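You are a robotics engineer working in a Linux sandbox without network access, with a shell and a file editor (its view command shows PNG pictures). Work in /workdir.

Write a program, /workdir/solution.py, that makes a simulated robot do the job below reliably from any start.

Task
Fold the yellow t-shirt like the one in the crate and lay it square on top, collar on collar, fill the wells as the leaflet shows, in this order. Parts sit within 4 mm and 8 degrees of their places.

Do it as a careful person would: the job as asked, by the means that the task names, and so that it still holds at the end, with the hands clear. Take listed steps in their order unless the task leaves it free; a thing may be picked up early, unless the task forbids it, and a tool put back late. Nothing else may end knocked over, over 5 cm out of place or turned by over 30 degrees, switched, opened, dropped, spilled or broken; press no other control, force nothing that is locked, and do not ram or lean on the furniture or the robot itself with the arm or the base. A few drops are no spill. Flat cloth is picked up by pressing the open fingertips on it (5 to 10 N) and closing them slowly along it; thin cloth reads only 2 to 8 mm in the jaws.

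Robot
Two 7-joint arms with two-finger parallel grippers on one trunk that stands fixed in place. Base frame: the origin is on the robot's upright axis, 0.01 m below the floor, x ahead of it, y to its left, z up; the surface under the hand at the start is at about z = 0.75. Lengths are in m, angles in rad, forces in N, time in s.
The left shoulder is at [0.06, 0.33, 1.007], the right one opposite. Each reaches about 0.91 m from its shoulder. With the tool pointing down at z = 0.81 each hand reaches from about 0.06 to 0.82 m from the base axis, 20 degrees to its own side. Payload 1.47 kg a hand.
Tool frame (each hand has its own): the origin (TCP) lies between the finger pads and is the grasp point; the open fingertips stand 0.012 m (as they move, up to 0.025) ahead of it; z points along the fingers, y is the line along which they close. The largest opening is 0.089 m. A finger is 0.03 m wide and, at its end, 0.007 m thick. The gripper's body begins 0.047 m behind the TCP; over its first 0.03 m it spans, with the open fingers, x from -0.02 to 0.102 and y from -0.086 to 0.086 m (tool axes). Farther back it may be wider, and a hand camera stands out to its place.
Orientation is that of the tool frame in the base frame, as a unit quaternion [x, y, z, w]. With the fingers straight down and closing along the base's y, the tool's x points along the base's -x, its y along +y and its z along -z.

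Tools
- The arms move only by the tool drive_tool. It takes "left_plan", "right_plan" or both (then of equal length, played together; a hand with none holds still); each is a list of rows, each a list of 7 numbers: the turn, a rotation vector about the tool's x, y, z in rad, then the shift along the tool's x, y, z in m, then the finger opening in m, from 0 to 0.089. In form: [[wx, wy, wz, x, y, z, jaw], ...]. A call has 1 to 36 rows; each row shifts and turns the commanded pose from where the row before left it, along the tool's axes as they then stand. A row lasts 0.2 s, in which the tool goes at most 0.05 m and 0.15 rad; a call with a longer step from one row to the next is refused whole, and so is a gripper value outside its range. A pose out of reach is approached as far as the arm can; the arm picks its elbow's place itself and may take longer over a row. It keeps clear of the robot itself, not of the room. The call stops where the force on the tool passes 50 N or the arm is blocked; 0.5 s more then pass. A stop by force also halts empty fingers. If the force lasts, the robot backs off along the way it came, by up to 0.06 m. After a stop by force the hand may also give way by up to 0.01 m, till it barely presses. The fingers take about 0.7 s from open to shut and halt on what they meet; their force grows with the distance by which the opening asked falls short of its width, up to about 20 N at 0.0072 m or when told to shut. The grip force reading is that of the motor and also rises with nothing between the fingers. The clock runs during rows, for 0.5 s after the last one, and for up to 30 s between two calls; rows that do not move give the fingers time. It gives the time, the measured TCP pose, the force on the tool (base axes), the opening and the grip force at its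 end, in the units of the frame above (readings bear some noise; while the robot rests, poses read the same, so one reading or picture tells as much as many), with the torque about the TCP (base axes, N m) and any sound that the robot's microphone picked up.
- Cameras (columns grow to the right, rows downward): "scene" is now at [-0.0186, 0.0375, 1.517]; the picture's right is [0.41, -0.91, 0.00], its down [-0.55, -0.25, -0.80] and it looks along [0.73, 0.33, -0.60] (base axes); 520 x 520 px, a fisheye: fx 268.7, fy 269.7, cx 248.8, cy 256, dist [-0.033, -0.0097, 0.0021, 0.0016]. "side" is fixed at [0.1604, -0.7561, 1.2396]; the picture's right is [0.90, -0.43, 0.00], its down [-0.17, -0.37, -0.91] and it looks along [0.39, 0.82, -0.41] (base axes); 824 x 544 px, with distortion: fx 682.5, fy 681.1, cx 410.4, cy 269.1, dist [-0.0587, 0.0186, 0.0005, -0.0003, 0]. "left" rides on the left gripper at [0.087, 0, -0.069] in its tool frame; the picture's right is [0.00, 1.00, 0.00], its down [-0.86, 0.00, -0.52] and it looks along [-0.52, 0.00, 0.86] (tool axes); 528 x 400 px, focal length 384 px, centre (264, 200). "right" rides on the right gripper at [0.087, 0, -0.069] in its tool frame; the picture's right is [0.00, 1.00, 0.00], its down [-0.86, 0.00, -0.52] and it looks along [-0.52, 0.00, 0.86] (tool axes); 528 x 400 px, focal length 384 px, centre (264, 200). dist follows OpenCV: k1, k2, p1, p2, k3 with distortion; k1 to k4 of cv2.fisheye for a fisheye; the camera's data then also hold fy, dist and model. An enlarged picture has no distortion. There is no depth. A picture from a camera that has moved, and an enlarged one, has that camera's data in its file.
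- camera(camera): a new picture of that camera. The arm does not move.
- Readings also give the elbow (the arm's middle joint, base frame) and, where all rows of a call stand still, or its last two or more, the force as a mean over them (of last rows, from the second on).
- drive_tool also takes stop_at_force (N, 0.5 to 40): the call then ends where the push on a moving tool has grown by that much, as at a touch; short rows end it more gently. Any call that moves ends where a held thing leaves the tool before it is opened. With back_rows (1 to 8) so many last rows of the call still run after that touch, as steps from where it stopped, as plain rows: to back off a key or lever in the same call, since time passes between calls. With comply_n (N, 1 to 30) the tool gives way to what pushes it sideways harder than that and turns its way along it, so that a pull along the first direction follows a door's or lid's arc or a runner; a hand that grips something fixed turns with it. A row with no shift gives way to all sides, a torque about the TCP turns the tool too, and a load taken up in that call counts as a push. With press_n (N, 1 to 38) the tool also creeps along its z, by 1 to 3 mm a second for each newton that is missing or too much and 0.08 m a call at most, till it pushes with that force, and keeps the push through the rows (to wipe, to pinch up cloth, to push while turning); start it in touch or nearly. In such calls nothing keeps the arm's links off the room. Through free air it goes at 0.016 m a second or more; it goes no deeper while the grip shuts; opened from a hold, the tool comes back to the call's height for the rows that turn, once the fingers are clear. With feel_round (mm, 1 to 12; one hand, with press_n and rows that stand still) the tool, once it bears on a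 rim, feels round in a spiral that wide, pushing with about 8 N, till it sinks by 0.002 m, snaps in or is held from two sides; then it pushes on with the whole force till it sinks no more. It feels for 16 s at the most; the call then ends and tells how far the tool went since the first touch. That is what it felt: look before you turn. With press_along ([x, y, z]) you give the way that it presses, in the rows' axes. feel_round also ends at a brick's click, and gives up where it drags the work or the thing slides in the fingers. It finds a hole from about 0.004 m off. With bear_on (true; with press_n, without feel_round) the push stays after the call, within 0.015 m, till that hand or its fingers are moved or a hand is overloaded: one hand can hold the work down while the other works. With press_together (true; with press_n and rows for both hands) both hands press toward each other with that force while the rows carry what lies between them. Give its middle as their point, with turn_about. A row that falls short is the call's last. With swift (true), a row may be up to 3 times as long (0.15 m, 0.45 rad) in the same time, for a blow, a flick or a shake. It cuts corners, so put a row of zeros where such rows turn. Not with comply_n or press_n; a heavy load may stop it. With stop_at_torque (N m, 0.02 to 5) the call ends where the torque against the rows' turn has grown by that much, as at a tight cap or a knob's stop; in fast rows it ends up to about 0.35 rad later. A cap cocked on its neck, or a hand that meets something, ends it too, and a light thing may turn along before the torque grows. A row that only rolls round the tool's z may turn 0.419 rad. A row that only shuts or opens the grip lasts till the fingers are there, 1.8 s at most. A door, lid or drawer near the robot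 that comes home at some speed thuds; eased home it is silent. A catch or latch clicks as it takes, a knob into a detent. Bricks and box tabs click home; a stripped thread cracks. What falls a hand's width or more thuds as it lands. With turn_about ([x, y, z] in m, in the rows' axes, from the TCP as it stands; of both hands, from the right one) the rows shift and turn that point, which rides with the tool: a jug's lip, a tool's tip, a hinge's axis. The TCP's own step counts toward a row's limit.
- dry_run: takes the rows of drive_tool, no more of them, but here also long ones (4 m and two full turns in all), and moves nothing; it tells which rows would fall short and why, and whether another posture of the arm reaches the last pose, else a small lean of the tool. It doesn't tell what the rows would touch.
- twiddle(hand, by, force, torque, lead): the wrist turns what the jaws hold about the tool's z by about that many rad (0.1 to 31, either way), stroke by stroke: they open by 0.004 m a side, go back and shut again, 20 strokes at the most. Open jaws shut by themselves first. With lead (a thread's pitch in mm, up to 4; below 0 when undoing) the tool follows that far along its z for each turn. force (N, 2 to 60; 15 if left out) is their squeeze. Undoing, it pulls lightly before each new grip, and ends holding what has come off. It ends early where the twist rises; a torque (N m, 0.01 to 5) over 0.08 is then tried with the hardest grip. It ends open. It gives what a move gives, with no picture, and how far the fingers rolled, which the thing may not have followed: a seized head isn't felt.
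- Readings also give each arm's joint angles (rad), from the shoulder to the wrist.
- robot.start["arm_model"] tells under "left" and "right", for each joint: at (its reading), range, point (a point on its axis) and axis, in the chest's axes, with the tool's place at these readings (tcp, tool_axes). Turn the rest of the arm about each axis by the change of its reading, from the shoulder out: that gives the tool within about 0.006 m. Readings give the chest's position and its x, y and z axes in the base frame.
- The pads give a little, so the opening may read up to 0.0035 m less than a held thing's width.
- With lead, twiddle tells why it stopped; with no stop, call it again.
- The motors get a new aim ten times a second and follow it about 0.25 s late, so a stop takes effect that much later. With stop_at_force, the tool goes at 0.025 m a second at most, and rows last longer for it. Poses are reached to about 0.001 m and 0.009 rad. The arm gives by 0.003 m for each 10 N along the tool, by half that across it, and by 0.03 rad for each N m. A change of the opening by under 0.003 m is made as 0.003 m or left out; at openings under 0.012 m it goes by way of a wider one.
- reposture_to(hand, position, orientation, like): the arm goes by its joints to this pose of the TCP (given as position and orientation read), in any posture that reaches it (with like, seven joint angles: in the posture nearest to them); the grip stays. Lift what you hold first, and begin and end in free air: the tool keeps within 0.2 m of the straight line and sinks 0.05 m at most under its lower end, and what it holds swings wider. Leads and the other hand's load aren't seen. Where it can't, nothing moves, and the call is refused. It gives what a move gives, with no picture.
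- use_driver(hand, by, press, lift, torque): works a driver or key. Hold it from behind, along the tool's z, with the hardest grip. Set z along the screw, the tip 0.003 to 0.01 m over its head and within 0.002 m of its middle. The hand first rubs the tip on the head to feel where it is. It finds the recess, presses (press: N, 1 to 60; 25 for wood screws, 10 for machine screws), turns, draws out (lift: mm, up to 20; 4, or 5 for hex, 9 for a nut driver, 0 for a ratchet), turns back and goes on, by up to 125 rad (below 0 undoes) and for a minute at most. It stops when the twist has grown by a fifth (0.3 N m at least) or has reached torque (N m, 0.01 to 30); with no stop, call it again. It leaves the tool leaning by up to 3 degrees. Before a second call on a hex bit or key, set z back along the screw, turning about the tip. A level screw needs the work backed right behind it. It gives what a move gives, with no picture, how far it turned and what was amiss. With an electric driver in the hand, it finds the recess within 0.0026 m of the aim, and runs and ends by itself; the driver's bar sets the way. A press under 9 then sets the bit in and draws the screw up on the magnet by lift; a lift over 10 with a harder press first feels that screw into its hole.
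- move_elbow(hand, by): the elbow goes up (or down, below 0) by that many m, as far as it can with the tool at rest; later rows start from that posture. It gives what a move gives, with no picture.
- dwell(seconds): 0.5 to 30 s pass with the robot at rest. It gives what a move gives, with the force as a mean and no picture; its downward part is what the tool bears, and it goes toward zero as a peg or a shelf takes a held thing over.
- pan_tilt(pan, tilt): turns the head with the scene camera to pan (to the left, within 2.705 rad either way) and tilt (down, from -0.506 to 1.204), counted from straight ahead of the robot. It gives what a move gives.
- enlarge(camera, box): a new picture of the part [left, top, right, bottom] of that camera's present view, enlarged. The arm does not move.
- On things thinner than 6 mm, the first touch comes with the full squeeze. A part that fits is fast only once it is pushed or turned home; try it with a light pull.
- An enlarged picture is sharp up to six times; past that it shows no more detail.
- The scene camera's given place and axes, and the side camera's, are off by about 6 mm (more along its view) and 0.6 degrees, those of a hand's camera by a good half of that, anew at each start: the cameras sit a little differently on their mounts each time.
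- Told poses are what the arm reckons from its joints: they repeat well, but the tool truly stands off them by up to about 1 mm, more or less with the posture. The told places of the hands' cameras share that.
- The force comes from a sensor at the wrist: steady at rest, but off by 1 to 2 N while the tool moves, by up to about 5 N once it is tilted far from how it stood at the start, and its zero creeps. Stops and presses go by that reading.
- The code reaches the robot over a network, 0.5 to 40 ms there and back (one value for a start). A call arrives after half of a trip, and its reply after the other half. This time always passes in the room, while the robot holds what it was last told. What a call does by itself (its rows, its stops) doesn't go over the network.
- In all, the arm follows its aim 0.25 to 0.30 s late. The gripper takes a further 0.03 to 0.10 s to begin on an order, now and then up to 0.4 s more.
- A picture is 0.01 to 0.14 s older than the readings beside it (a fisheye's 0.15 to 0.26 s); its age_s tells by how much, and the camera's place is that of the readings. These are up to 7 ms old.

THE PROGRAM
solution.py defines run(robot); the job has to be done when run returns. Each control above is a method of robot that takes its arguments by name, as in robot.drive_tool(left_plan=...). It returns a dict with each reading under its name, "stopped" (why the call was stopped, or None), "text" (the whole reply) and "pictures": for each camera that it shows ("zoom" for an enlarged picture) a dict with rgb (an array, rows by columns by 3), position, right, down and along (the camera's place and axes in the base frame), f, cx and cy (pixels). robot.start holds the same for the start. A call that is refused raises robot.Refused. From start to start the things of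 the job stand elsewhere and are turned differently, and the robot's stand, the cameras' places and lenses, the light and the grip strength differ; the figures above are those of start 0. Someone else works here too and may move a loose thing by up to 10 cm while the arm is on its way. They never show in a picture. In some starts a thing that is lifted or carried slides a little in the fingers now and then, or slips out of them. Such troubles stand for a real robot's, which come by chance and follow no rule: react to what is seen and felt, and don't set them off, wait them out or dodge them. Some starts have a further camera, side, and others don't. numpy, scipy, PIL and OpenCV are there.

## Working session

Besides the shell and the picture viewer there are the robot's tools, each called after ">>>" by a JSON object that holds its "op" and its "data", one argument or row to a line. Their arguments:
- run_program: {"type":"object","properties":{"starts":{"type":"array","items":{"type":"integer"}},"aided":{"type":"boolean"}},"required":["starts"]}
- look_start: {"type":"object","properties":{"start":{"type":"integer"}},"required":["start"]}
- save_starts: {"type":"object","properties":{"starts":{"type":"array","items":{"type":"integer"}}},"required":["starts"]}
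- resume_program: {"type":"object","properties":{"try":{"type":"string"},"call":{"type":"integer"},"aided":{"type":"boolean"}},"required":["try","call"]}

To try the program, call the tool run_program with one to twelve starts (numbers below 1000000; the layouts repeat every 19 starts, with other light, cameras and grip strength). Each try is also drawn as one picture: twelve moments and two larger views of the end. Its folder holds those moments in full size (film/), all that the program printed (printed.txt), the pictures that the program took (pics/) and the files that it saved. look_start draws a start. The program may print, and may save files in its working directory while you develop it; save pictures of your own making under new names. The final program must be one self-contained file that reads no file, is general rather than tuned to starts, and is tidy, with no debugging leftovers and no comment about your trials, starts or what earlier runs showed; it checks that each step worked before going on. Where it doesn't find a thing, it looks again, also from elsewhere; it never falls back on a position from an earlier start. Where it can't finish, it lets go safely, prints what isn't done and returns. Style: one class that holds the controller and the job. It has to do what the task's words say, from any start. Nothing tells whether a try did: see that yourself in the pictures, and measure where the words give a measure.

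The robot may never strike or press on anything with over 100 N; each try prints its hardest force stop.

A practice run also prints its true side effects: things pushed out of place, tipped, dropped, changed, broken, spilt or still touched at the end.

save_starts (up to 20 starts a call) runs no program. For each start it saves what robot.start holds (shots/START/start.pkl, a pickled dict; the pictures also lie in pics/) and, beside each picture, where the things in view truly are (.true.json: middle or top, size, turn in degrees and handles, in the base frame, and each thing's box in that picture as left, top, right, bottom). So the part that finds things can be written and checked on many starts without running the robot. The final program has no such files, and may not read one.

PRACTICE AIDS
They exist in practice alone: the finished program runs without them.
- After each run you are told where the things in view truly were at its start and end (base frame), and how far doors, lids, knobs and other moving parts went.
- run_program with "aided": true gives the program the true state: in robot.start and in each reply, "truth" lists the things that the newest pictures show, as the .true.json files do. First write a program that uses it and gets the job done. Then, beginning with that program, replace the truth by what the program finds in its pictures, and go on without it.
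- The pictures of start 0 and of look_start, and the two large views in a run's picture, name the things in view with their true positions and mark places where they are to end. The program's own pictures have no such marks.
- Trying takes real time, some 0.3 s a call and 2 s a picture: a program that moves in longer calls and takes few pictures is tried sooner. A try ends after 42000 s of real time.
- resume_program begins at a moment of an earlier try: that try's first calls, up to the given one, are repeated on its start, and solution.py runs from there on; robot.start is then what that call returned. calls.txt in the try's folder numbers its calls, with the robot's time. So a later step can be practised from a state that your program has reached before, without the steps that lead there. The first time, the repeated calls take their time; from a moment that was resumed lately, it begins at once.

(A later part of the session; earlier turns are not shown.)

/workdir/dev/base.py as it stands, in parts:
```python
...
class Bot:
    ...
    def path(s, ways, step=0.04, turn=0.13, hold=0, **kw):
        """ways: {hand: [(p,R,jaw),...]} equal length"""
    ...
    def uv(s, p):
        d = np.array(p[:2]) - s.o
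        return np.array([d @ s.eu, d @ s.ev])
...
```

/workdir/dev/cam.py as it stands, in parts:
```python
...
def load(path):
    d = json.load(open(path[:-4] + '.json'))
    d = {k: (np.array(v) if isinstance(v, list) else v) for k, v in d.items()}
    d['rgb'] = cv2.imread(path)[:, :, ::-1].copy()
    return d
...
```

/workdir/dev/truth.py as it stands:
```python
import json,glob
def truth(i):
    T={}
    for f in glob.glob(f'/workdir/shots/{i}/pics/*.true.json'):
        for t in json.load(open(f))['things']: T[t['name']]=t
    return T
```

View /workdir/tmp/a.png

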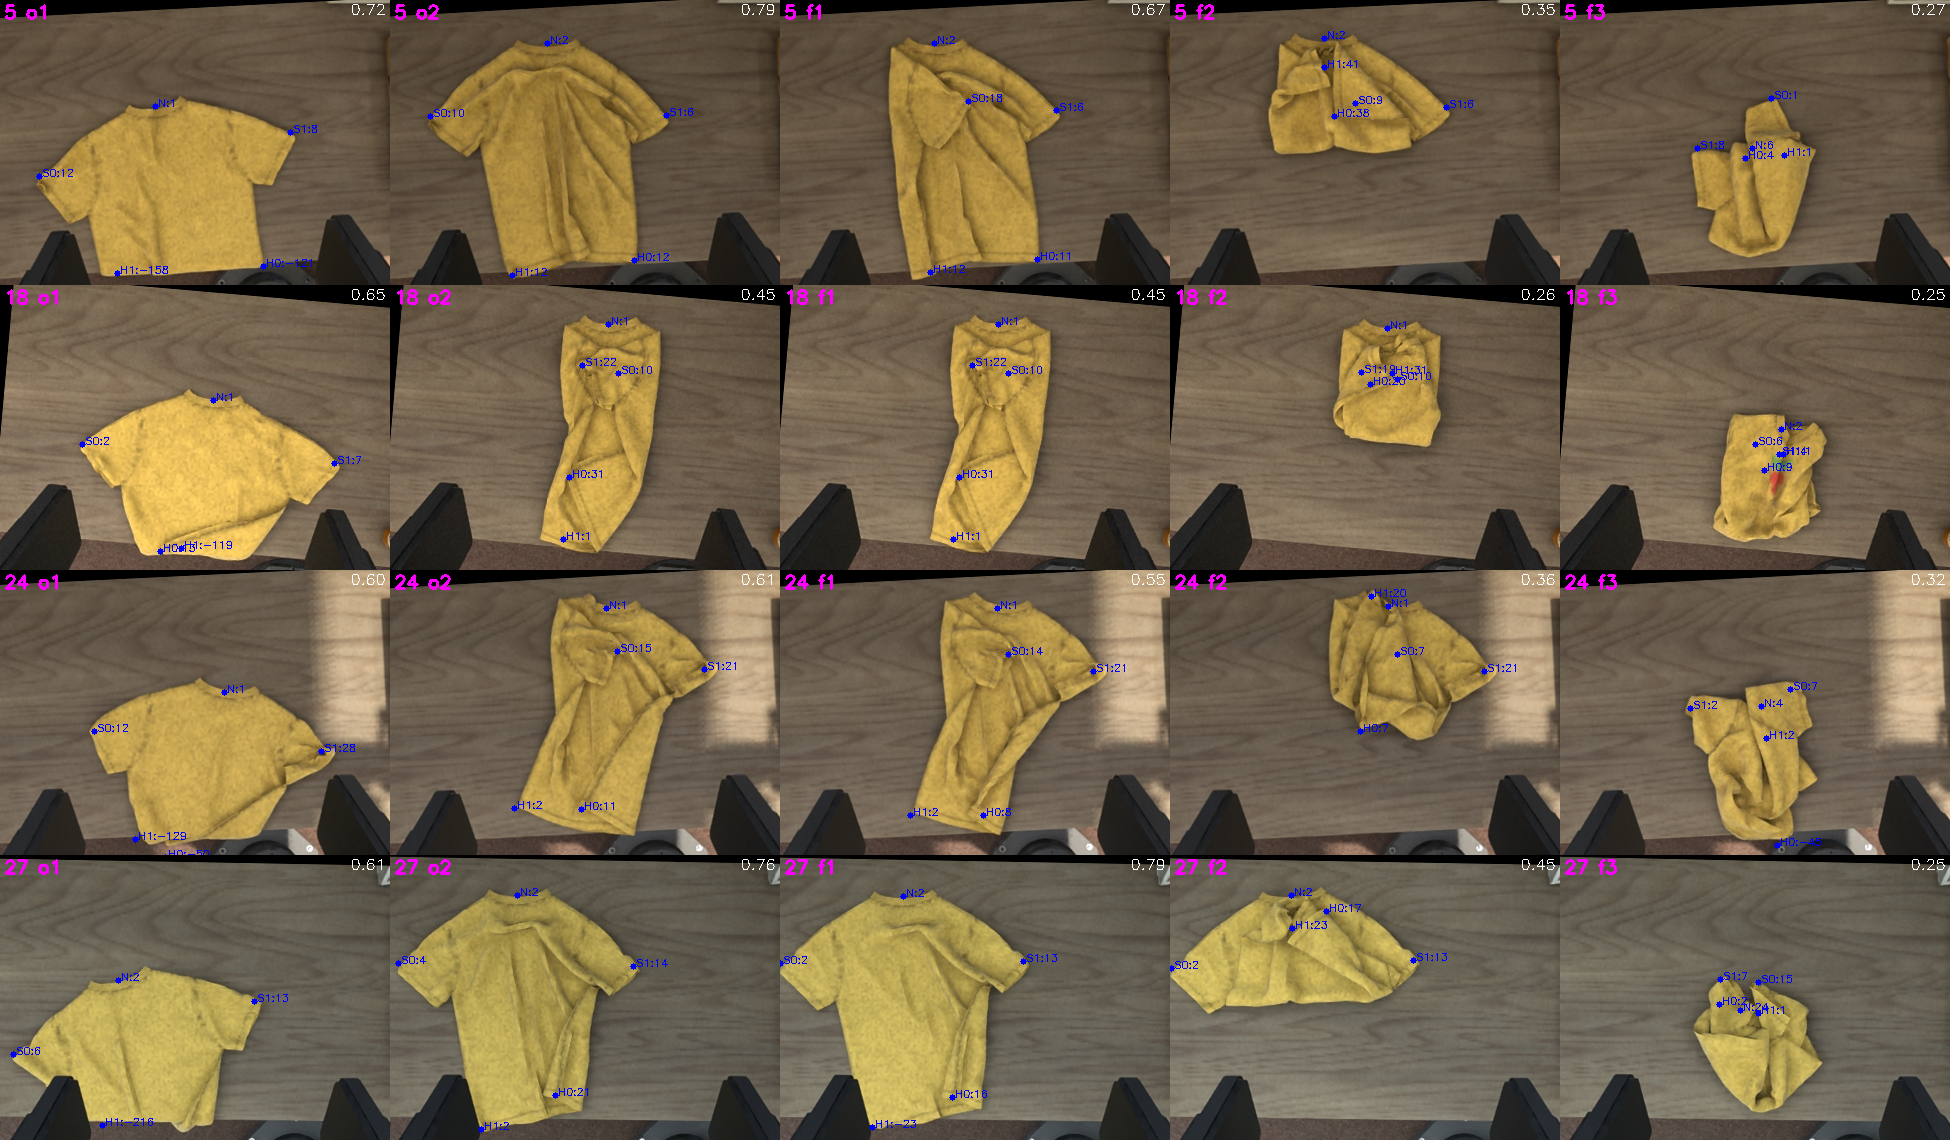

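```bash
cd /workdir
python - <<'EOF'
import sys;sys.path.insert(0,'dev')
from truth import truth
import numpy as np,pickle
SH={'L':np.array([0.06,0.33]),'R':np.array([0.06,-0.33])}
print('lay  Lsh  Rsh | pile corners L: nl nr fl fr | R: nl nr fl fr | parts')
for s in range(1,20):
    T=truth(s);c=T['gift crate'];a=np.radians(c['yaw']+90);ev=np.array([np.cos(a),np.sin(a)]);eu=np.array([-ev[1],ev[0]])
    o=np.array(c['centre'][:2])+.185*eu-.29*ev;uv=lambda p:np.array([(p[:2]-o)@eu,(p[:2]-o)@ev])
    S={h:uv(p) for h,p in SH.items()};P=np.array([[-.04,.18],[-.23,.18],[-.04,.40],[-.23,.40]])
    f=lambda x:' '.join('%3d'%(v*100) for v in x)
    print('%2d'%s,f(S['L']),f(S['R']),'|',f(np.linalg.norm(P-S['L'],axis=1)),'|',f(np.linalg.norm(P-S['R'],axis=1)),'|',', '.join(f(uv(np.array(T[n]['centre']))) for n in ['coffee tin','honey jar','nut tin','soap carton','yellow t-shirt'] if n in T))
m=pickle.load(open('shots/0/start.pkl','rb'))['arm_model']['left']
print([j['range'] for j in m['joints']] if 'joints' in m else m)
EOF
```

```text
lay  Lsh  Rsh | pile corners L: nl nr fl fr | R: nl nr fl fr | parts
 1   0 -29 -66 -35 |  47  52  69  73 |  81  68  97  86 | -29   7,  11  17, -43   4, -20   9,  39  23
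 2  33 -39 -32 -40 |  68  80  88  97 |  65  59  85  81 | -26   7,   3   7, -37   7, -10   6,  44  14
 3  36 -42 -29 -41 |  72  84  91 101 |  64  59  84  81 | -24   7,   4   6, -45  14,  -8   7,  45  26
 4   5 -21 -45 -63 |  40  48  62  67 |  91  84 111 106 | -47  16,   4  15, -26   6,   0   6,  44  19
 5  46 -33 -19 -36 |  71  85  88 100 |  56  54  78  76 | -22   8,  -1   6, -42  15, -13   5,  50  15
 6  56 -44  -9 -42 |  87 101 104 116 |  60  61  82  83 | -23   6,  10  17, -43   8, -14   8,  51  20
 7  37 -34 -28 -37 |  67  80  85  96 |  60  55  80  77 | -29   5,   8  12, -44   7, -21   7,  44  26
 8  33 -36 -32 -35 |  66  78  85  95 |  60  54  80  75 |  -1   8, -29   5, -43   7,  -9   8,  44  24Traceback (most recent call last):
  File "<stdin>", line 7, in <module>
KeyError: 'gift crate'
```

```bash
cd /workdir && ls && cat dev/cam.py dev/base.py dev/lib2.py dev/e9.py dev/tail.py
```

```text
dev
pics
runs
shots
solution.py
start0
tmp
import json, glob, pickle
import numpy as np, cv2
def load(path):
    d = json.load(open(path[:-4] + '.json'))
    d = {k: (np.array(v) if isinstance(v, list) else v) for k, v in d.items()}
    d['rgb'] = cv2.imread(path)[:, :, ::-1].copy()
    return d
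def project(pic, P):
    d = np.asarray(P, float) - pic['position']
    x, y, z = d @ pic['right'], d @ pic['down'], d @ pic['along']
    if pic.get('model') == 'fisheye':
        r = np.hypot(x, y) + 1e-12; t = np.arctan2(r, z); k = pic['dist']
        s = t * (1 + k[0] * t**2 + k[1] * t**4 + k[2] * t**6 + k[3] * t**8) / r
        u, v = x * s, y * s
    else:
        z = np.maximum(z, 1e-6); u, v = x / z, y / z
        if pic.get('model') == 'radial':
            k = pic['dist']; r2 = np.minimum(u * u + v * v, 1); s = 1 + k[0] * r2 + k[1] * r2**2
            u, v = u * s, v * s
    return np.stack([pic['f'] * u + pic['cx'], pic.get('fy', pic['f']) * v + pic['cy']], -1)
def ortho(pic, z, x0, x1, y0, y1, res):
    xs = np.arange(x1, x0, -res); ys = np.arange(y1, y0, -res)
    X, Y = np.meshgrid(xs, ys, indexing='ij')
    uv = project(pic, np.stack([X, Y, np.zeros_like(X) + z], -1)).astype(np.float32) - 0.5
    return cv2.remap(pic['rgb'], uv[..., 0], uv[..., 1], cv2.INTER_LINEAR), np.stack([X, Y], -1)
def yellow(rgb):
    h = cv2.cvtColor(cv2.GaussianBlur(rgb, (0, 0), 0.8), cv2.COLOR_RGB2HSV)
    H, S = h[..., 0], h[..., 1]
    y = ((H >= 16) & (H <= 33) & (S > 118) & (h[..., 2] > 40)).astype(np.uint8)
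    near = cv2.morphologyEx(y, cv2.MORPH_CLOSE, cv2.getStructuringElement(cv2.MORPH_ELLIPSE, (81, 81)))
    m = y | (cv2.dilate(near, np.ones((7, 7))) & (((H > 27) & (H < 80) & (S > 70)) | (((H < 16) | (H > 170)) & (S > 125))))
    m = cv2.morphologyEx(m, cv2.MORPH_OPEN, np.ones((3, 3)))
    cs, _ = cv2.findContours(m, cv2.RETR_EXTERNAL, cv2.CHAIN_APPROX_NONE)
    m = np.zeros_like(m); cv2.drawContours(m, [max(cs, key=cv2.contourArea)], -1, 1, -1)
    return m
def fingers(pic):
    m = np.ones(pic['rgb'].shape[:2], np.float32)
    for s in (1, -1):
        P = np.array([[-300, 400], [-300, 340], [-222, 245], [-150, 245], [-122, 330], [-135, 400]]) * [s, 1] + [264, 0]
        cv2.fillPoly(m, [P.astype(np.int32)], 0)
    return m
def relief(pics, XY, zt, zs=np.arange(-0.012, 0.09, 0.003), sig=2.0):
    G = []
    for p in pics:
        g = np.log(p['rgb'][..., :2].astype(np.float32).sum(-1) + 20)
        g = cv2.GaussianBlur(g, (0, 0), 0.6) - cv2.GaussianBlur(g, (0, 0), 2.0)
        g = g / np.sqrt(cv2.GaussianBlur(g * g, (0, 0), 2.0) + 0.004**2)
        G.append(np.dstack([g, fingers(p)]))
    C = []
    for z in zs:
        P = np.dstack([XY, np.full(XY.shape[:2], zt + z)])
        s = s2 = n = 0
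        for p, g in zip(pics, G):
            uv = project(p, P).astype(np.float32) - 0.5
            w = cv2.remap(g, uv[..., 0], uv[..., 1], cv2.INTER_CUBIC)
            ok = (w[..., 1] > 0.99).astype(np.float32); v = w[..., 0] * ok
            s = s + v; s2 = s2 + v * v; n = n + ok
        C.append(cv2.GaussianBlur(s * s - s2, (0, 0), sig) / (cv2.GaussianBlur(s2 * np.maximum(n - 1, 0), (0, 0), sig) + 0.05))
    C = np.array(C); k = np.clip(C.argmax(0), 1, len(zs) - 2)
    a, b, c = (np.take_along_axis(C, (k + i)[None], 0)[0] for i in (-1, 0, 1))
    h = zs[k] + (zs[1] - zs[0]) * np.clip(0.5 * (a - c) / np.minimum(a - 2 * b + c, -1e-6), -1, 1)
    return cv2.medianBlur(h.astype(np.float32), 5), b
import time, json
import numpy as np, cv2
from scipy.spatial.transform import Rotation as Rot
DOWN = Rot.from_quat([1, 0, 0, 0])
SH={'left':np.array([0.06,0.33,1.007]),'right':np.array([0.06,-0.33,1.007])}
def tool(yaw=0.0, lean=0.0, lean_dir=None):
    """yaw: heading of +x tool; lean: fingers lean toward lean_dir."""
    if lean_dir is None: lean_dir = yaw
    ax = np.array([np.sin(lean_dir), -np.cos(lean_dir), 0])
    return Rot.from_rotvec(ax * lean) * Rot.from_euler('z', yaw) * DOWN
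class Bot:
    def __init__(s, robot):
        s.r = robot; s.last = robot.start; s.t0 = time.time()
        s.jaw = {h: (0.089 if s.last[h + '_grip_width'] > 0.085 else 0.0 if s.last[h + '_grip_force'] > 5 else s.last[h + '_grip_width']) for h in ('left', 'right')}
    def pose(s, h):
        return np.array(s.last[h + '_position']), Rot.from_quat(s.last[h + '_orientation'])
    def log(s, *a):
        print('[%.0f|%.1f]' % (time.time() - s.t0, s.last['time']), *a, flush=True)
    def st(s, h='left'):
        l = s.last
        s.log(h, l[h + '_position'], 'F', l[h + '_wrist_force'], 'w', l[h + '_grip_width'], l[h + '_grip_force'])
    def path(s, ways, step=0.04, turn=0.13, hold=0, **kw):
        """ways: {hand: [(p,R,jaw),...]} equal length"""
        cur = {h: s.pose(h) for h in ways}; rows = {h: [] for h in ways}
        n = len(next(iter(ways.values())))
        steps = step if isinstance(step, (list, tuple)) else [step] * n
        for i in range(n):
            tg = {}; k = 1
            for h in ways:
                p, R, j = (list(ways[h][i]) + [None, None])[:3]
                p = cur[h][0] if p is None else np.array(p, float); R = cur[h][1] if R is None else R
                j = s.jaw[h] if j is None else j
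                tg[h] = p, R, j
                k = max(k, int(np.ceil(np.linalg.norm(p - cur[h][0]) / steps[i] - 1e-9)), int(np.ceil((cur[h][1].inv() * R).magnitude() / turn)))
            for h in ways:
                p0, R0 = cur[h]; p, R, j = tg[h]; w = (R0.inv() * R).as_rotvec() / k
                for m in range(k):
                    Rm = R0 * Rot.from_rotvec(w * m)
                    rows[h].append([*map(float, w), *map(float, Rm.inv().apply((p - p0) / k)), float(s.jaw[h] + (j - s.jaw[h]) * (m + 1) / k)])
                cur[h] = p, R; s.jaw[h] = j
        for h in ways:
            rows[h] += [[0] * 6 + [s.jaw[h]]] * hold
            for r in rows[h]: r[6] = min(0.089, max(0.0, r[6]))
        N = len(rows[h])
        for a in range(0, N, 36):
            s.last = s.r.drive_tool(**{h + '_plan': rows[h][a:a + 36] for h in ways}, **kw)
            if s.last['stopped']:
                s.log('STOP', s.last['stopped'][:90]) if 'asked' not in s.last['stopped'] else 0; break
        return s.last
    def go(s, h, p=None, R=None, j=None, **kw):
        return s.path({h: [(p, R, j)]}, **kw)
    def pic(s, c):
        r = s.r.camera(camera=c)
        s.truth = r.get('truth')
        return r['pictures'][c]
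    def shirt(s):
        t = s.truth
        if t:
            for x in (t['things'] if isinstance(t, dict) else t):
                if x['name'] == 'yellow t-shirt':
                    s.log({k: v for k, v in x.items() if k not in ('name', 'box', 'corners')}); return x
    def pinch(s, h, xy, R, zt, opening=0.04, press=7, z0=0.04):
        s.path({h: [([*xy, zt + 0.12], R, opening), ([*xy, zt + z0], R, opening)]})
        s.go(h, [*xy, zt], stop_at_force=4, step=0.005); s.st(h)
        n = 8
        s.last = s.r.drive_tool(**{h + '_plan': [[0] * 6 + [opening]] * 2 + [[0] * 6 + [opening * (1 - (i + 1) / n)] for i in range(n)] + [[0] * 7]}, press_n=press)
        s.jaw[h] = 0; s.st(h)

    def az(s, h, p):
        return float(np.arctan2(p[1] - SH[h][1], p[0] - SH[h][0]))
    def home(s, h, p, R):
        s.last = s.r.reposture_to(hand=h, position=list(map(float, p)), orientation=list(map(float, R.as_quat())), like=[s.az(h, p), 0.0, 0, 1.5, 0, 1.0, 0])
        s.log(h, s.last[h + '_joint angles'])
    def wrist_d(s, h, p, R):
        z = R.apply([0, 0, 1]); v = np.array(p) - 0.247 * z - SH[h]
        a = v @ z
        return float(np.hypot(a, np.linalg.norm(v - a * z) - 0.076))
    def reach(s, h, p, yaw, lean=0.0):
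        while lean < 1.6 and s.wrist_d(h, p, tool(yaw, lean, s.az(h, p))) > 0.62: lean += 0.03
        return tool(yaw, lean, s.az(h, p))
    def top(s, h, xy, z=1.3, yaw=0.0):
        R = tool(yaw, 0.543)
        s.go(h, np.array([*xy, z]) - R.apply([0.087, 0, -0.069]), R, 0.089)
        return s.pic(h)
    def things(s):
        return {x['name']: x for x in s.truth}
    def frame(s):
        import sys, os
        sys.path.insert(0, '/workdir/dev')
        from truth import truth
        s.start = int(os.getcwd().split('start')[-1].split('_')[0])
        T = truth(s.start % 19 or 19)
        s.pic('scene')
        c = T['gift crate']; s.a = np.radians(c['yaw'] + 90)
        s.zt = [x for x in s.r.start['truth'] + s.truth if x['name'] in ('coffee tin', 'honey jar', 'soap carton')][0]['foot_top_z'][0]
        s.ev = np.array([np.cos(s.a), np.sin(s.a)]); s.eu = np.array([-np.sin(s.a), np.cos(s.a)])
        s.o = np.array(c['centre'][:2]) + 0.185 * s.eu - 0.29 * s.ev
        x = [x for x in s.r.start['truth'] + s.truth if x['name'] in ('coffee tin', 'nut tin', 'soap carton')][0]
        s.o += np.array(x['centre'][:2]) - T[x['name']]['centre'][:2]
    def W(s, u, v, z=None):
        p = s.o + u * s.eu + v * s.ev
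        return p if z is None else np.array([*p, s.zt + z])
    def tip(s, w):
        return 0.012 + np.sqrt(0.055**2 - (w / 2 - 0.009)**2) - 0.042
    def tcp(s, xy, z, yaw, w=0.0, h='left', lean=0.0):
        """pose that puts the lowest fingertip point at height z over the table"""
        xy = np.array(xy, float); d = xy - SH[h][:2]; xy -= unit(d) * max(0, np.linalg.norm(d) - 0.845)
        R = s.reach(h, [*(xy - 0.01 * unit(d)), s.zt + max(z, 0.04) + 0.024], yaw, lean)
        low = abs(R.apply([0.015, 0, 0])[2]) + abs(R.apply([0, w / 2 + 0.004, 0])[2])
        return np.array([*xy, s.zt + z + low]) - R.apply([0, 0, s.tip(w)]), R
    def nip(s, xy, yaw, w=0.05, h='left', z0=0.02, extra=0.001, lift=0.02):
        s.path({h: [(*s.tcp(xy, 0.10, yaw, w, h), w), s.tcp(xy, z0, yaw, w, h)]})
        s.go(h, s.tcp(xy, -0.003, yaw, w, h)[0], stop_at_force=4, step=0.005); s.st(h)
        p, R = s.pose(h); f = s.last[h + '_wrist_force'][2]
        p = p - [0, 0, extra + max(0, 4 - f) * 0.0003]
        ways = [(p, R, w)] + [(p + [0, 0, s.tip(x) - s.tip(w)], R, x) for x in np.linspace(w, 0, 6)[1:]]
        s.path({h: ways}); s.st(h)
        return s.last[h + '_grip_width']
    def views(s, xy, name, n=3):
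        out = []
        for du, dv, z in [(0, 0, 0.62), (0.07, 0, 0.56), (-0.07, 0, 0.56), (0, 0.07, 0.52)][:n]:
            c = np.array([*(np.array(xy) + du * s.eu + (dv - 0.06) * s.ev), s.zt + z])
            lean = 0.543
            while s.wrist_d('left', c - tool(s.a, lean).apply([0.087, 0, -0.069]), tool(s.a, lean)) > 0.62:
                c[:2] -= 0.01 * s.ev; lean += 0.01 / z
            R = tool(s.a, lean)
            s.go('left', c - R.apply([0.087, 0, -0.069]), R, 0.089)
            out.append(s.pic('left'))
        t = s.shirt()
        import pickle
        pickle.dump(dict(pics=out, truth=t, zt=s.zt, o=s.o, a=s.a), open(name + '.pkl', 'wb'))
        s.pics = out
        return out[0], t
    def outline(s, pic):
        im, XY = ortho(pic, s.zt + 0.005, 0.3, 1.0, s.o[1] + 0.01, s.o[1] + 0.85, 0.002)
        m = yellow(im)
        return XY[m > 0]
    def observe(s, name, uv=(0.4, 0.27)):
        pic, t = s.views(s.W(*uv), name, 4)
        U, V = np.meshgrid(np.arange(0.82, 0.0, -0.002), np.arange(0.6, -0.02, -0.002))
        XY = s.o + U[..., None] * s.eu + V[..., None] * s.ev
        h, q = relief(s.pics, XY, s.zt)
        def at(z):
            uv = project(pic, np.dstack([XY, s.zt + z])).astype(np.float32) - 0.5
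            return cv2.remap(pic['rgb'], uv[..., 0], uv[..., 1], cv2.INTER_LINEAR)
        m = yellow(at(0 * h + 0.004))
        ring = (cv2.dilate(m, np.ones((61, 61))) > cv2.dilate(m, np.ones((15, 15)))) & (q > 0.4) & (V > 0.03)
        A = np.stack([U, V, 1 + 0 * U], -1); ok = ring & (abs(h) < 0.011)
        for _ in range(3):
            pl = A @ np.linalg.lstsq(A[ok], h[ok], rcond=None)[0]; ok = ring & (abs(h - pl) < 0.003)
        m = m & yellow(at(np.where(m, h, pl)))
        s.UV = np.dstack([U, V]); s.h = h - pl; s.m = m
        s.P = s.UV[m > 0]
        return t
    def uv(s, p):
        d = np.array(p[:2]) - s.o
        return np.array([d @ s.eu, d @ s.ev])
    def height(s, uv, r=0.02):
        return float(np.percentile(s.h[np.linalg.norm(s.UV - uv, axis=-1) < r], 80))
    def yaw_close(s, d):
        """yaw that closes the fingers along bench direction d"""
        return s.a + wrap(ang([d[1], d[0]]) + np.pi / 2)
    def drag(s, g, d, pts, w=0.05, step=0.04):
        yaw = s.yaw_close(d)
        s.log('drag', np.round(g, 3), np.round(pts, 3).tolist())
        ok = s.nip(s.W(*g), yaw, w, z0=0.012 + 0.3 * s.height(g)) > 0.0008
        if ok:
            s.path({'left': [s.tcp(s.W(*p[:2]), p[2], yaw + (p[3] if len(p) > 3 else 0)) for p in pts]}, step=step); s.st()
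        p, R = s.pose('left')
        s.path({'left': [(p, R, 0.03), (p + [0, 0, 0.1], R, 0.04)]})
        return ok
    def grip_pose(s, h, xy, yaw, w=0.05):
        """lean only about the closing axis; deviate in yaw if need be"""
        best = None
        for dy in np.arange(-1.6, 1.61, 0.1):
            y = s.az(h, xy) + wrap(yaw + dy - s.az(h, xy))
            for lean in np.arange(0, 1.01, 0.05):
                R = tool(y, lean); p = np.array([*xy, s.zt + 0.015 * np.sin(lean)]) - R.apply([0, 0, s.tip(w)])
                if max(s.wrist_d(h, p, R), s.wrist_d(h, p + [0, 0, 0.06], R)) < 0.632:
                    c = abs(dy) + 1.5 * lean
                    if best is None or c < best[0]: best = c, p, R, y, lean
                    break
        return best and best[1:]
    def nips(s, G, w=0.05, rows=2, force=6):
        """G: {hand:(uv, closing dir)}"""
        P = {h: s.grip_pose(h, s.W(*g), s.yaw_close(d), w) for h, (g, d) in G.items()}
        s.log('nips', {h: (np.round(G[h][0], 3), P[h] and np.round(P[h][2:], 2)) for h in G})
        if not all(P.values()): return False
        up = lambda z: np.array([0, 0, z])
        hs = {h: s.height(G[h][0]) if hasattr(s, 'h') else 0.03 for h in G}
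        s.path({h: [(P[h][0] + up(0.07), P[h][1], w), (P[h][0] + up(0.008 + 0.3 * hs[h]),)] for h in G})
        for h in G:
            s.go(h, P[h][0] - up(0.004), stop_at_force=3, step=0.005)
        Q = {h: s.pose(h)[0] - up(max(0, force - s.last[h + '_wrist_force'][2]) * 0.0003) for h in G}
        for h in G: s.st(h)
        s.path({h: [(Q[h], None, w)] + [(Q[h] + up(s.tip(x) - s.tip(w)), None, x) for x in np.linspace(w, 0, rows + 1)[1:]] for h in G})
        for h in G: s.st(h)
        s.yaws = {**getattr(s, 'yaws', {}), **{h: P[h][2] for h in G}}
        return all(s.last[h + '_grip_width'] > 0.0008 for h in G)
    def let_go(s, hs, w=0.03):
        s.path({h: [(s.pose(h)[0] + [0, 0, 0.002], None, w), (s.pose(h)[0] + [0, 0, 0.004], None, w), (s.pose(h)[0] + [0, 0, 0.09], None, w)] for h in hs})
    def corner(s, e, inset=0.018):
        e = s.P[np.argmin(np.linalg.norm(s.P - e, axis=1))]
        d = unit(e - s.P[np.linalg.norm(s.P - e, axis=1) < 0.05].mean(0))
        return e - d * inset, d
    def park(s):
        s.go('right', [0.45, -0.3, 1.05], tool(0.3, 0.3))
def wrap(a, per=np.pi):
    return (a + per / 2) % per - per / 2
def ang(v):
    return float(np.arctan2(v[1], v[0]))
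def unit(v):
    v = np.asarray(v, float); return v / np.linalg.norm(v)
TPL = np.array([[-0.16, 0], [0.16, 0], [0.258, 0.365], [-0.258, 0.365], [0, 0.455]])
def rot(a): return np.array([[np.cos(a), -np.sin(a)], [np.sin(a), np.cos(a)]])
def rigid(A, B):
    a, b = A - A.mean(0), B - B.mean(0)
    Q = rot(np.arctan2((a[:, 0] * b[:, 1] - a[:, 1] * b[:, 0]).sum(), (a * b).sum()))
    return lambda p: (np.array(p) - A.mean(0)) @ Q.T + B.mean(0)
def keys(b, t):
    return np.array([b.uv(c) - [0, max(0, b.zt - c[2])] for c in t['own_corners'] + [t['neck']]])
def move(b, g, d, w, q, top=None, stroke=None, end=0.01, h='left', force=5):
    if not b.nips({h: (g, d)}, w, 1, force=force):
        b.let_go([h]); return False
    top = 0.42 * np.linalg.norm(q - g) if top is None else top; y = b.yaws[h]
    pts = [(g + (q - g) * f, end + top * z) for f, z in [(0.04, 0.25), (0.18, 0.65), (0.5, 1), (0.82, 0.65), (1, 0)]]
    b.path({h: [b.tcp(b.W(*x), z, y, h=h) for x, z in pts]}, step=0.049); b.st(h)
    if stroke is None:
        b.let_go([h])
    else:
        b.path({h: [(*b.tcp(b.W(*q), 0.008, y, 0.02, h), 0.02), b.tcp(b.W(*q), 0.007, y, 0.02, h), b.tcp(b.W(*(q + stroke)), 0.007, y, 0.02, h), b.tcp(b.W(*(q + stroke)), 0.09, y, 0.02, h)]}, step=0.03)
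    return True

def lay(b, e, d, y, pre, L=0.56, h='left'):
    b.path({h: pre + [b.tcp(b.W(*(e - L * d)), L + 0.02, y, h=h), b.tcp(b.W(*(e - 0.57 * L * d)), 0.52 * L, y, h=h), b.tcp(b.W(*(e - 0.08 * d)), 0.04, y, h=h), b.tcp(b.W(*e), 0.012, y, h=h)]}, step=0.1, turn=0.3, swift=True); b.st(h)
    b.let_go([h])
def first(b, robot, e, al, dy):
    b.truth = robot.start['truth']; t = b.shirt()
    m = np.array(t['centre'][:2]); c = np.array(t['own_corners'][3][:2])
    a = ang(c - m) - np.arctan2(145, -10)
    b.home('right', [0.4, -0.35, 1.1], tool(0, 0.3))
    b.home('left', [0.5, 0.35, 1.15], tool(0, 0.54))
    b.last = robot.pan_tilt(pan=0.6, tilt=0.8)
    g = m + rot(a) @ [-0.012, 0.135]; yaw = wrap(a)
    b.nips({'left': (b.uv(g), [np.cos(a - b.a), -np.sin(a - b.a)])}, 0.06, 1)
    lay(b, np.array(e), np.array([-np.cos(al), np.sin(al)]), b.a + al + dy, [b.tcp(g, 0.1, yaw)])
def safe(p): return np.array([np.clip(p[0], 0.1, 0.8), np.clip(p[1], 0.02, 0.5)])
def run(robot):
    b = Bot(robot); b.frame()
    k = [5, 8, 12, 13, 15, 16, 18, 24, 27, 31, 34, 35].index(b.start)
    first(b, robot, [0.12, 0.28], 0.1, 0.3)
    C = keys(b, b.observe('s1')); uc = 0.40
    d0 = unit(C[1] - C[3]); n0 = np.array([d0[1], -d0[0]])
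    F = b.P[np.argmax(b.P @ (n0 + 0.4 * d0))]; hem = unit(F - C[1]); xf = 0.16 - np.linalg.norm(F - C[1])
    mode = k % 4; out = np.array([-hem[1], hem[0]])
    if mode == 0: g, d, xh = b.corner(C[1], 0.012)[0], d0, 0.16
    elif mode == 1: g, d, xh = (F + C[1]) / 2 - 0.008 * out, out, (0.16 + xf) / 2
    elif mode == 2: g, d, xh = b.corner(F, 0.022)[0], hem, xf
    else: g, d, xh = b.corner(F, 0.015)[0], out, xf
    b.log('xh', xh)
    b.nips({'left': (g, d)}, 0.05, 1); y = b.yaws['left']
    pre = [b.tcp(b.W(*(g + (C[3] - g) * s)), z, y) for s, z in [(0.05, 0.06), (0.45, 0.14), (0.9, 0.3)]]
    e = np.array([uc + xh, 0.02]); d1 = unit([xh, -0.27]); tw = ang(d if mode != 2 else out) - ang(d1)
    lay(b, e, d1, y + tw, pre, 0.5 + 0.4 * xh)
    for n in (2, 3, 4):
        t = b.observe('s%d' % n); C = keys(b, t)
        if n == 2: f = rigid(np.array([[xh, 0], TPL[4]]), np.array([e, C[4]])); f0 = f; f = lambda p: f0(p) - f0(TPL[4]) + C[4]
        else: f = rigid(TPL[[i, 4]], C[[i, 4]])
        if np.linalg.norm(C[2] - C[3]) > 0.46: break
        if n == 4: return
        err = np.linalg.norm(f(TPL) - C, axis=1); z = [c[2] for c in t['own_corners']]; b.log(np.round(err, 3))
        i = 2 + int(z[3] > z[2] if min(err[2:4]) > 0.15 else err[3] > err[2])
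        q = f(TPL[i]); p = C[i]
        out = unit(q - p); b0 = unit(f(TPL[i] * [2, 1]) - q)
        edge = b.m[np.linalg.norm(b.UV - p, axis=-1) < 0.03].mean() < 0.6
        bis = b.corner(p)[1] if edge else b0 - 2 * (b0 @ out) * out
        move(b, safe(p - 0.012 * bis), bis, 0.04 if edge else 0.035, safe(q), None, 0.04 * b0)
    f = rigid(TPL[2:], C[2:]); up = f([0, 1]) - f([0, 0])
    P = b.P[abs((b.P - f([0, 0])) @ [up[1], -up[0]]) < 0.004]; g = safe(P[np.argmin(P @ up)] + 0.02 * up)
    b.nips({'left': (g, up)}, 0.04, 1); y = b.yaws['left']; D = f([0, 0.17])[1]
    b.path({'left': [b.tcp(b.W(*g), 0.02, y), b.tcp(b.W(*(g - [0, D])), 0.01, y)]}); b.let_go(['left'])
    C = keys(b, b.observe('o1')); f = rigid(TPL[2:], C[2:]); up = f([0, 1]) - f([0, 0])
    def side(sgn, x):
        move(b, safe(f([sgn * (x[0] - 0.004), x[1]])), f([-sgn, 0]) - f([0, 0]), 0.05, safe(f([sgn * (0.228 - x[0]), x[1]])), None, None, end=0.014)
    early = (k // 4) % 2
    if early:
        side(1, (0.25, 0.35)); side(-1, (0.25, 0.35))
    g = f([0, 0.38]); b.nips({'left': (g, up)}, 0.05, 1); y = b.yaws['left']; D = 0.025 - f([0, 0])[1]
    b.path({'left': [b.tcp(b.W(*g), 0.012, y), b.tcp(b.W(*(g + [0, D])), 0.012, y)]}); b.let_go(['left'])
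    C = keys(b, b.observe('o2')); f = rigid(TPL[[0, 1, 4]], C[[0, 1, 4]])
    for sgn in (1, -1):
        side(sgn, (0.16, 0.06))
        if not early: side(sgn, (0.25, 0.35))
    C = keys(b, b.observe('f1')); up = f([0, 1]) - f([0, 0])
    P = b.P[abs((b.P - f([0, 0])) @ [up[1], -up[0]]) < 0.004]; g = safe(P[np.argmin(P @ up)] + 0.012 * up)
    move(b, g, up, 0.05, C[4] - 0.02 * up, 0.17, None, end=0.025)
    b.observe('f2')
    P = b.P[abs((b.P - b.P.mean(0)) @ [up[1], -up[0]]) < 0.004]; g = P[np.argmin(P @ up)] + 0.012 * up
    b.nips({'left': (g, up)}, 0.06, 1); y = b.yaws['left']; y2 = y - np.pi * np.sign(y)
    b.path({'left': [b.tcp(b.W(*(g + 0.03 * up)), 0.1, y), b.tcp(b.W(*(g + 0.12 * up)), 0.28, y), b.tcp(b.W(uc, 0.3), 0.3, (y + y2) / 2), b.tcp(b.W(uc, 0.3), 0.3, y2)]}, step=0.049)
    b.pic('scene')
    b.path({'left': [b.tcp(b.W(uc, 0.3), 0.245, y2), b.tcp(b.W(uc, 0.2), 0.17, y2), b.tcp(b.W(uc, 0.05), 0.012, y2)]}); b.let_go(['left'])
    b.observe('f3')
_run = run
def run(robot):
    import sys, traceback
    out = sys.stdout
    sys.stdout = open('log.txt', 'w')
    try:
        _run(robot)
    except Exception:
        traceback.print_exc(file=sys.stdout); traceback.print_exc(file=out, limit=-2)
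    finally:
        sys.stdout.close(); sys.stdout = out
```

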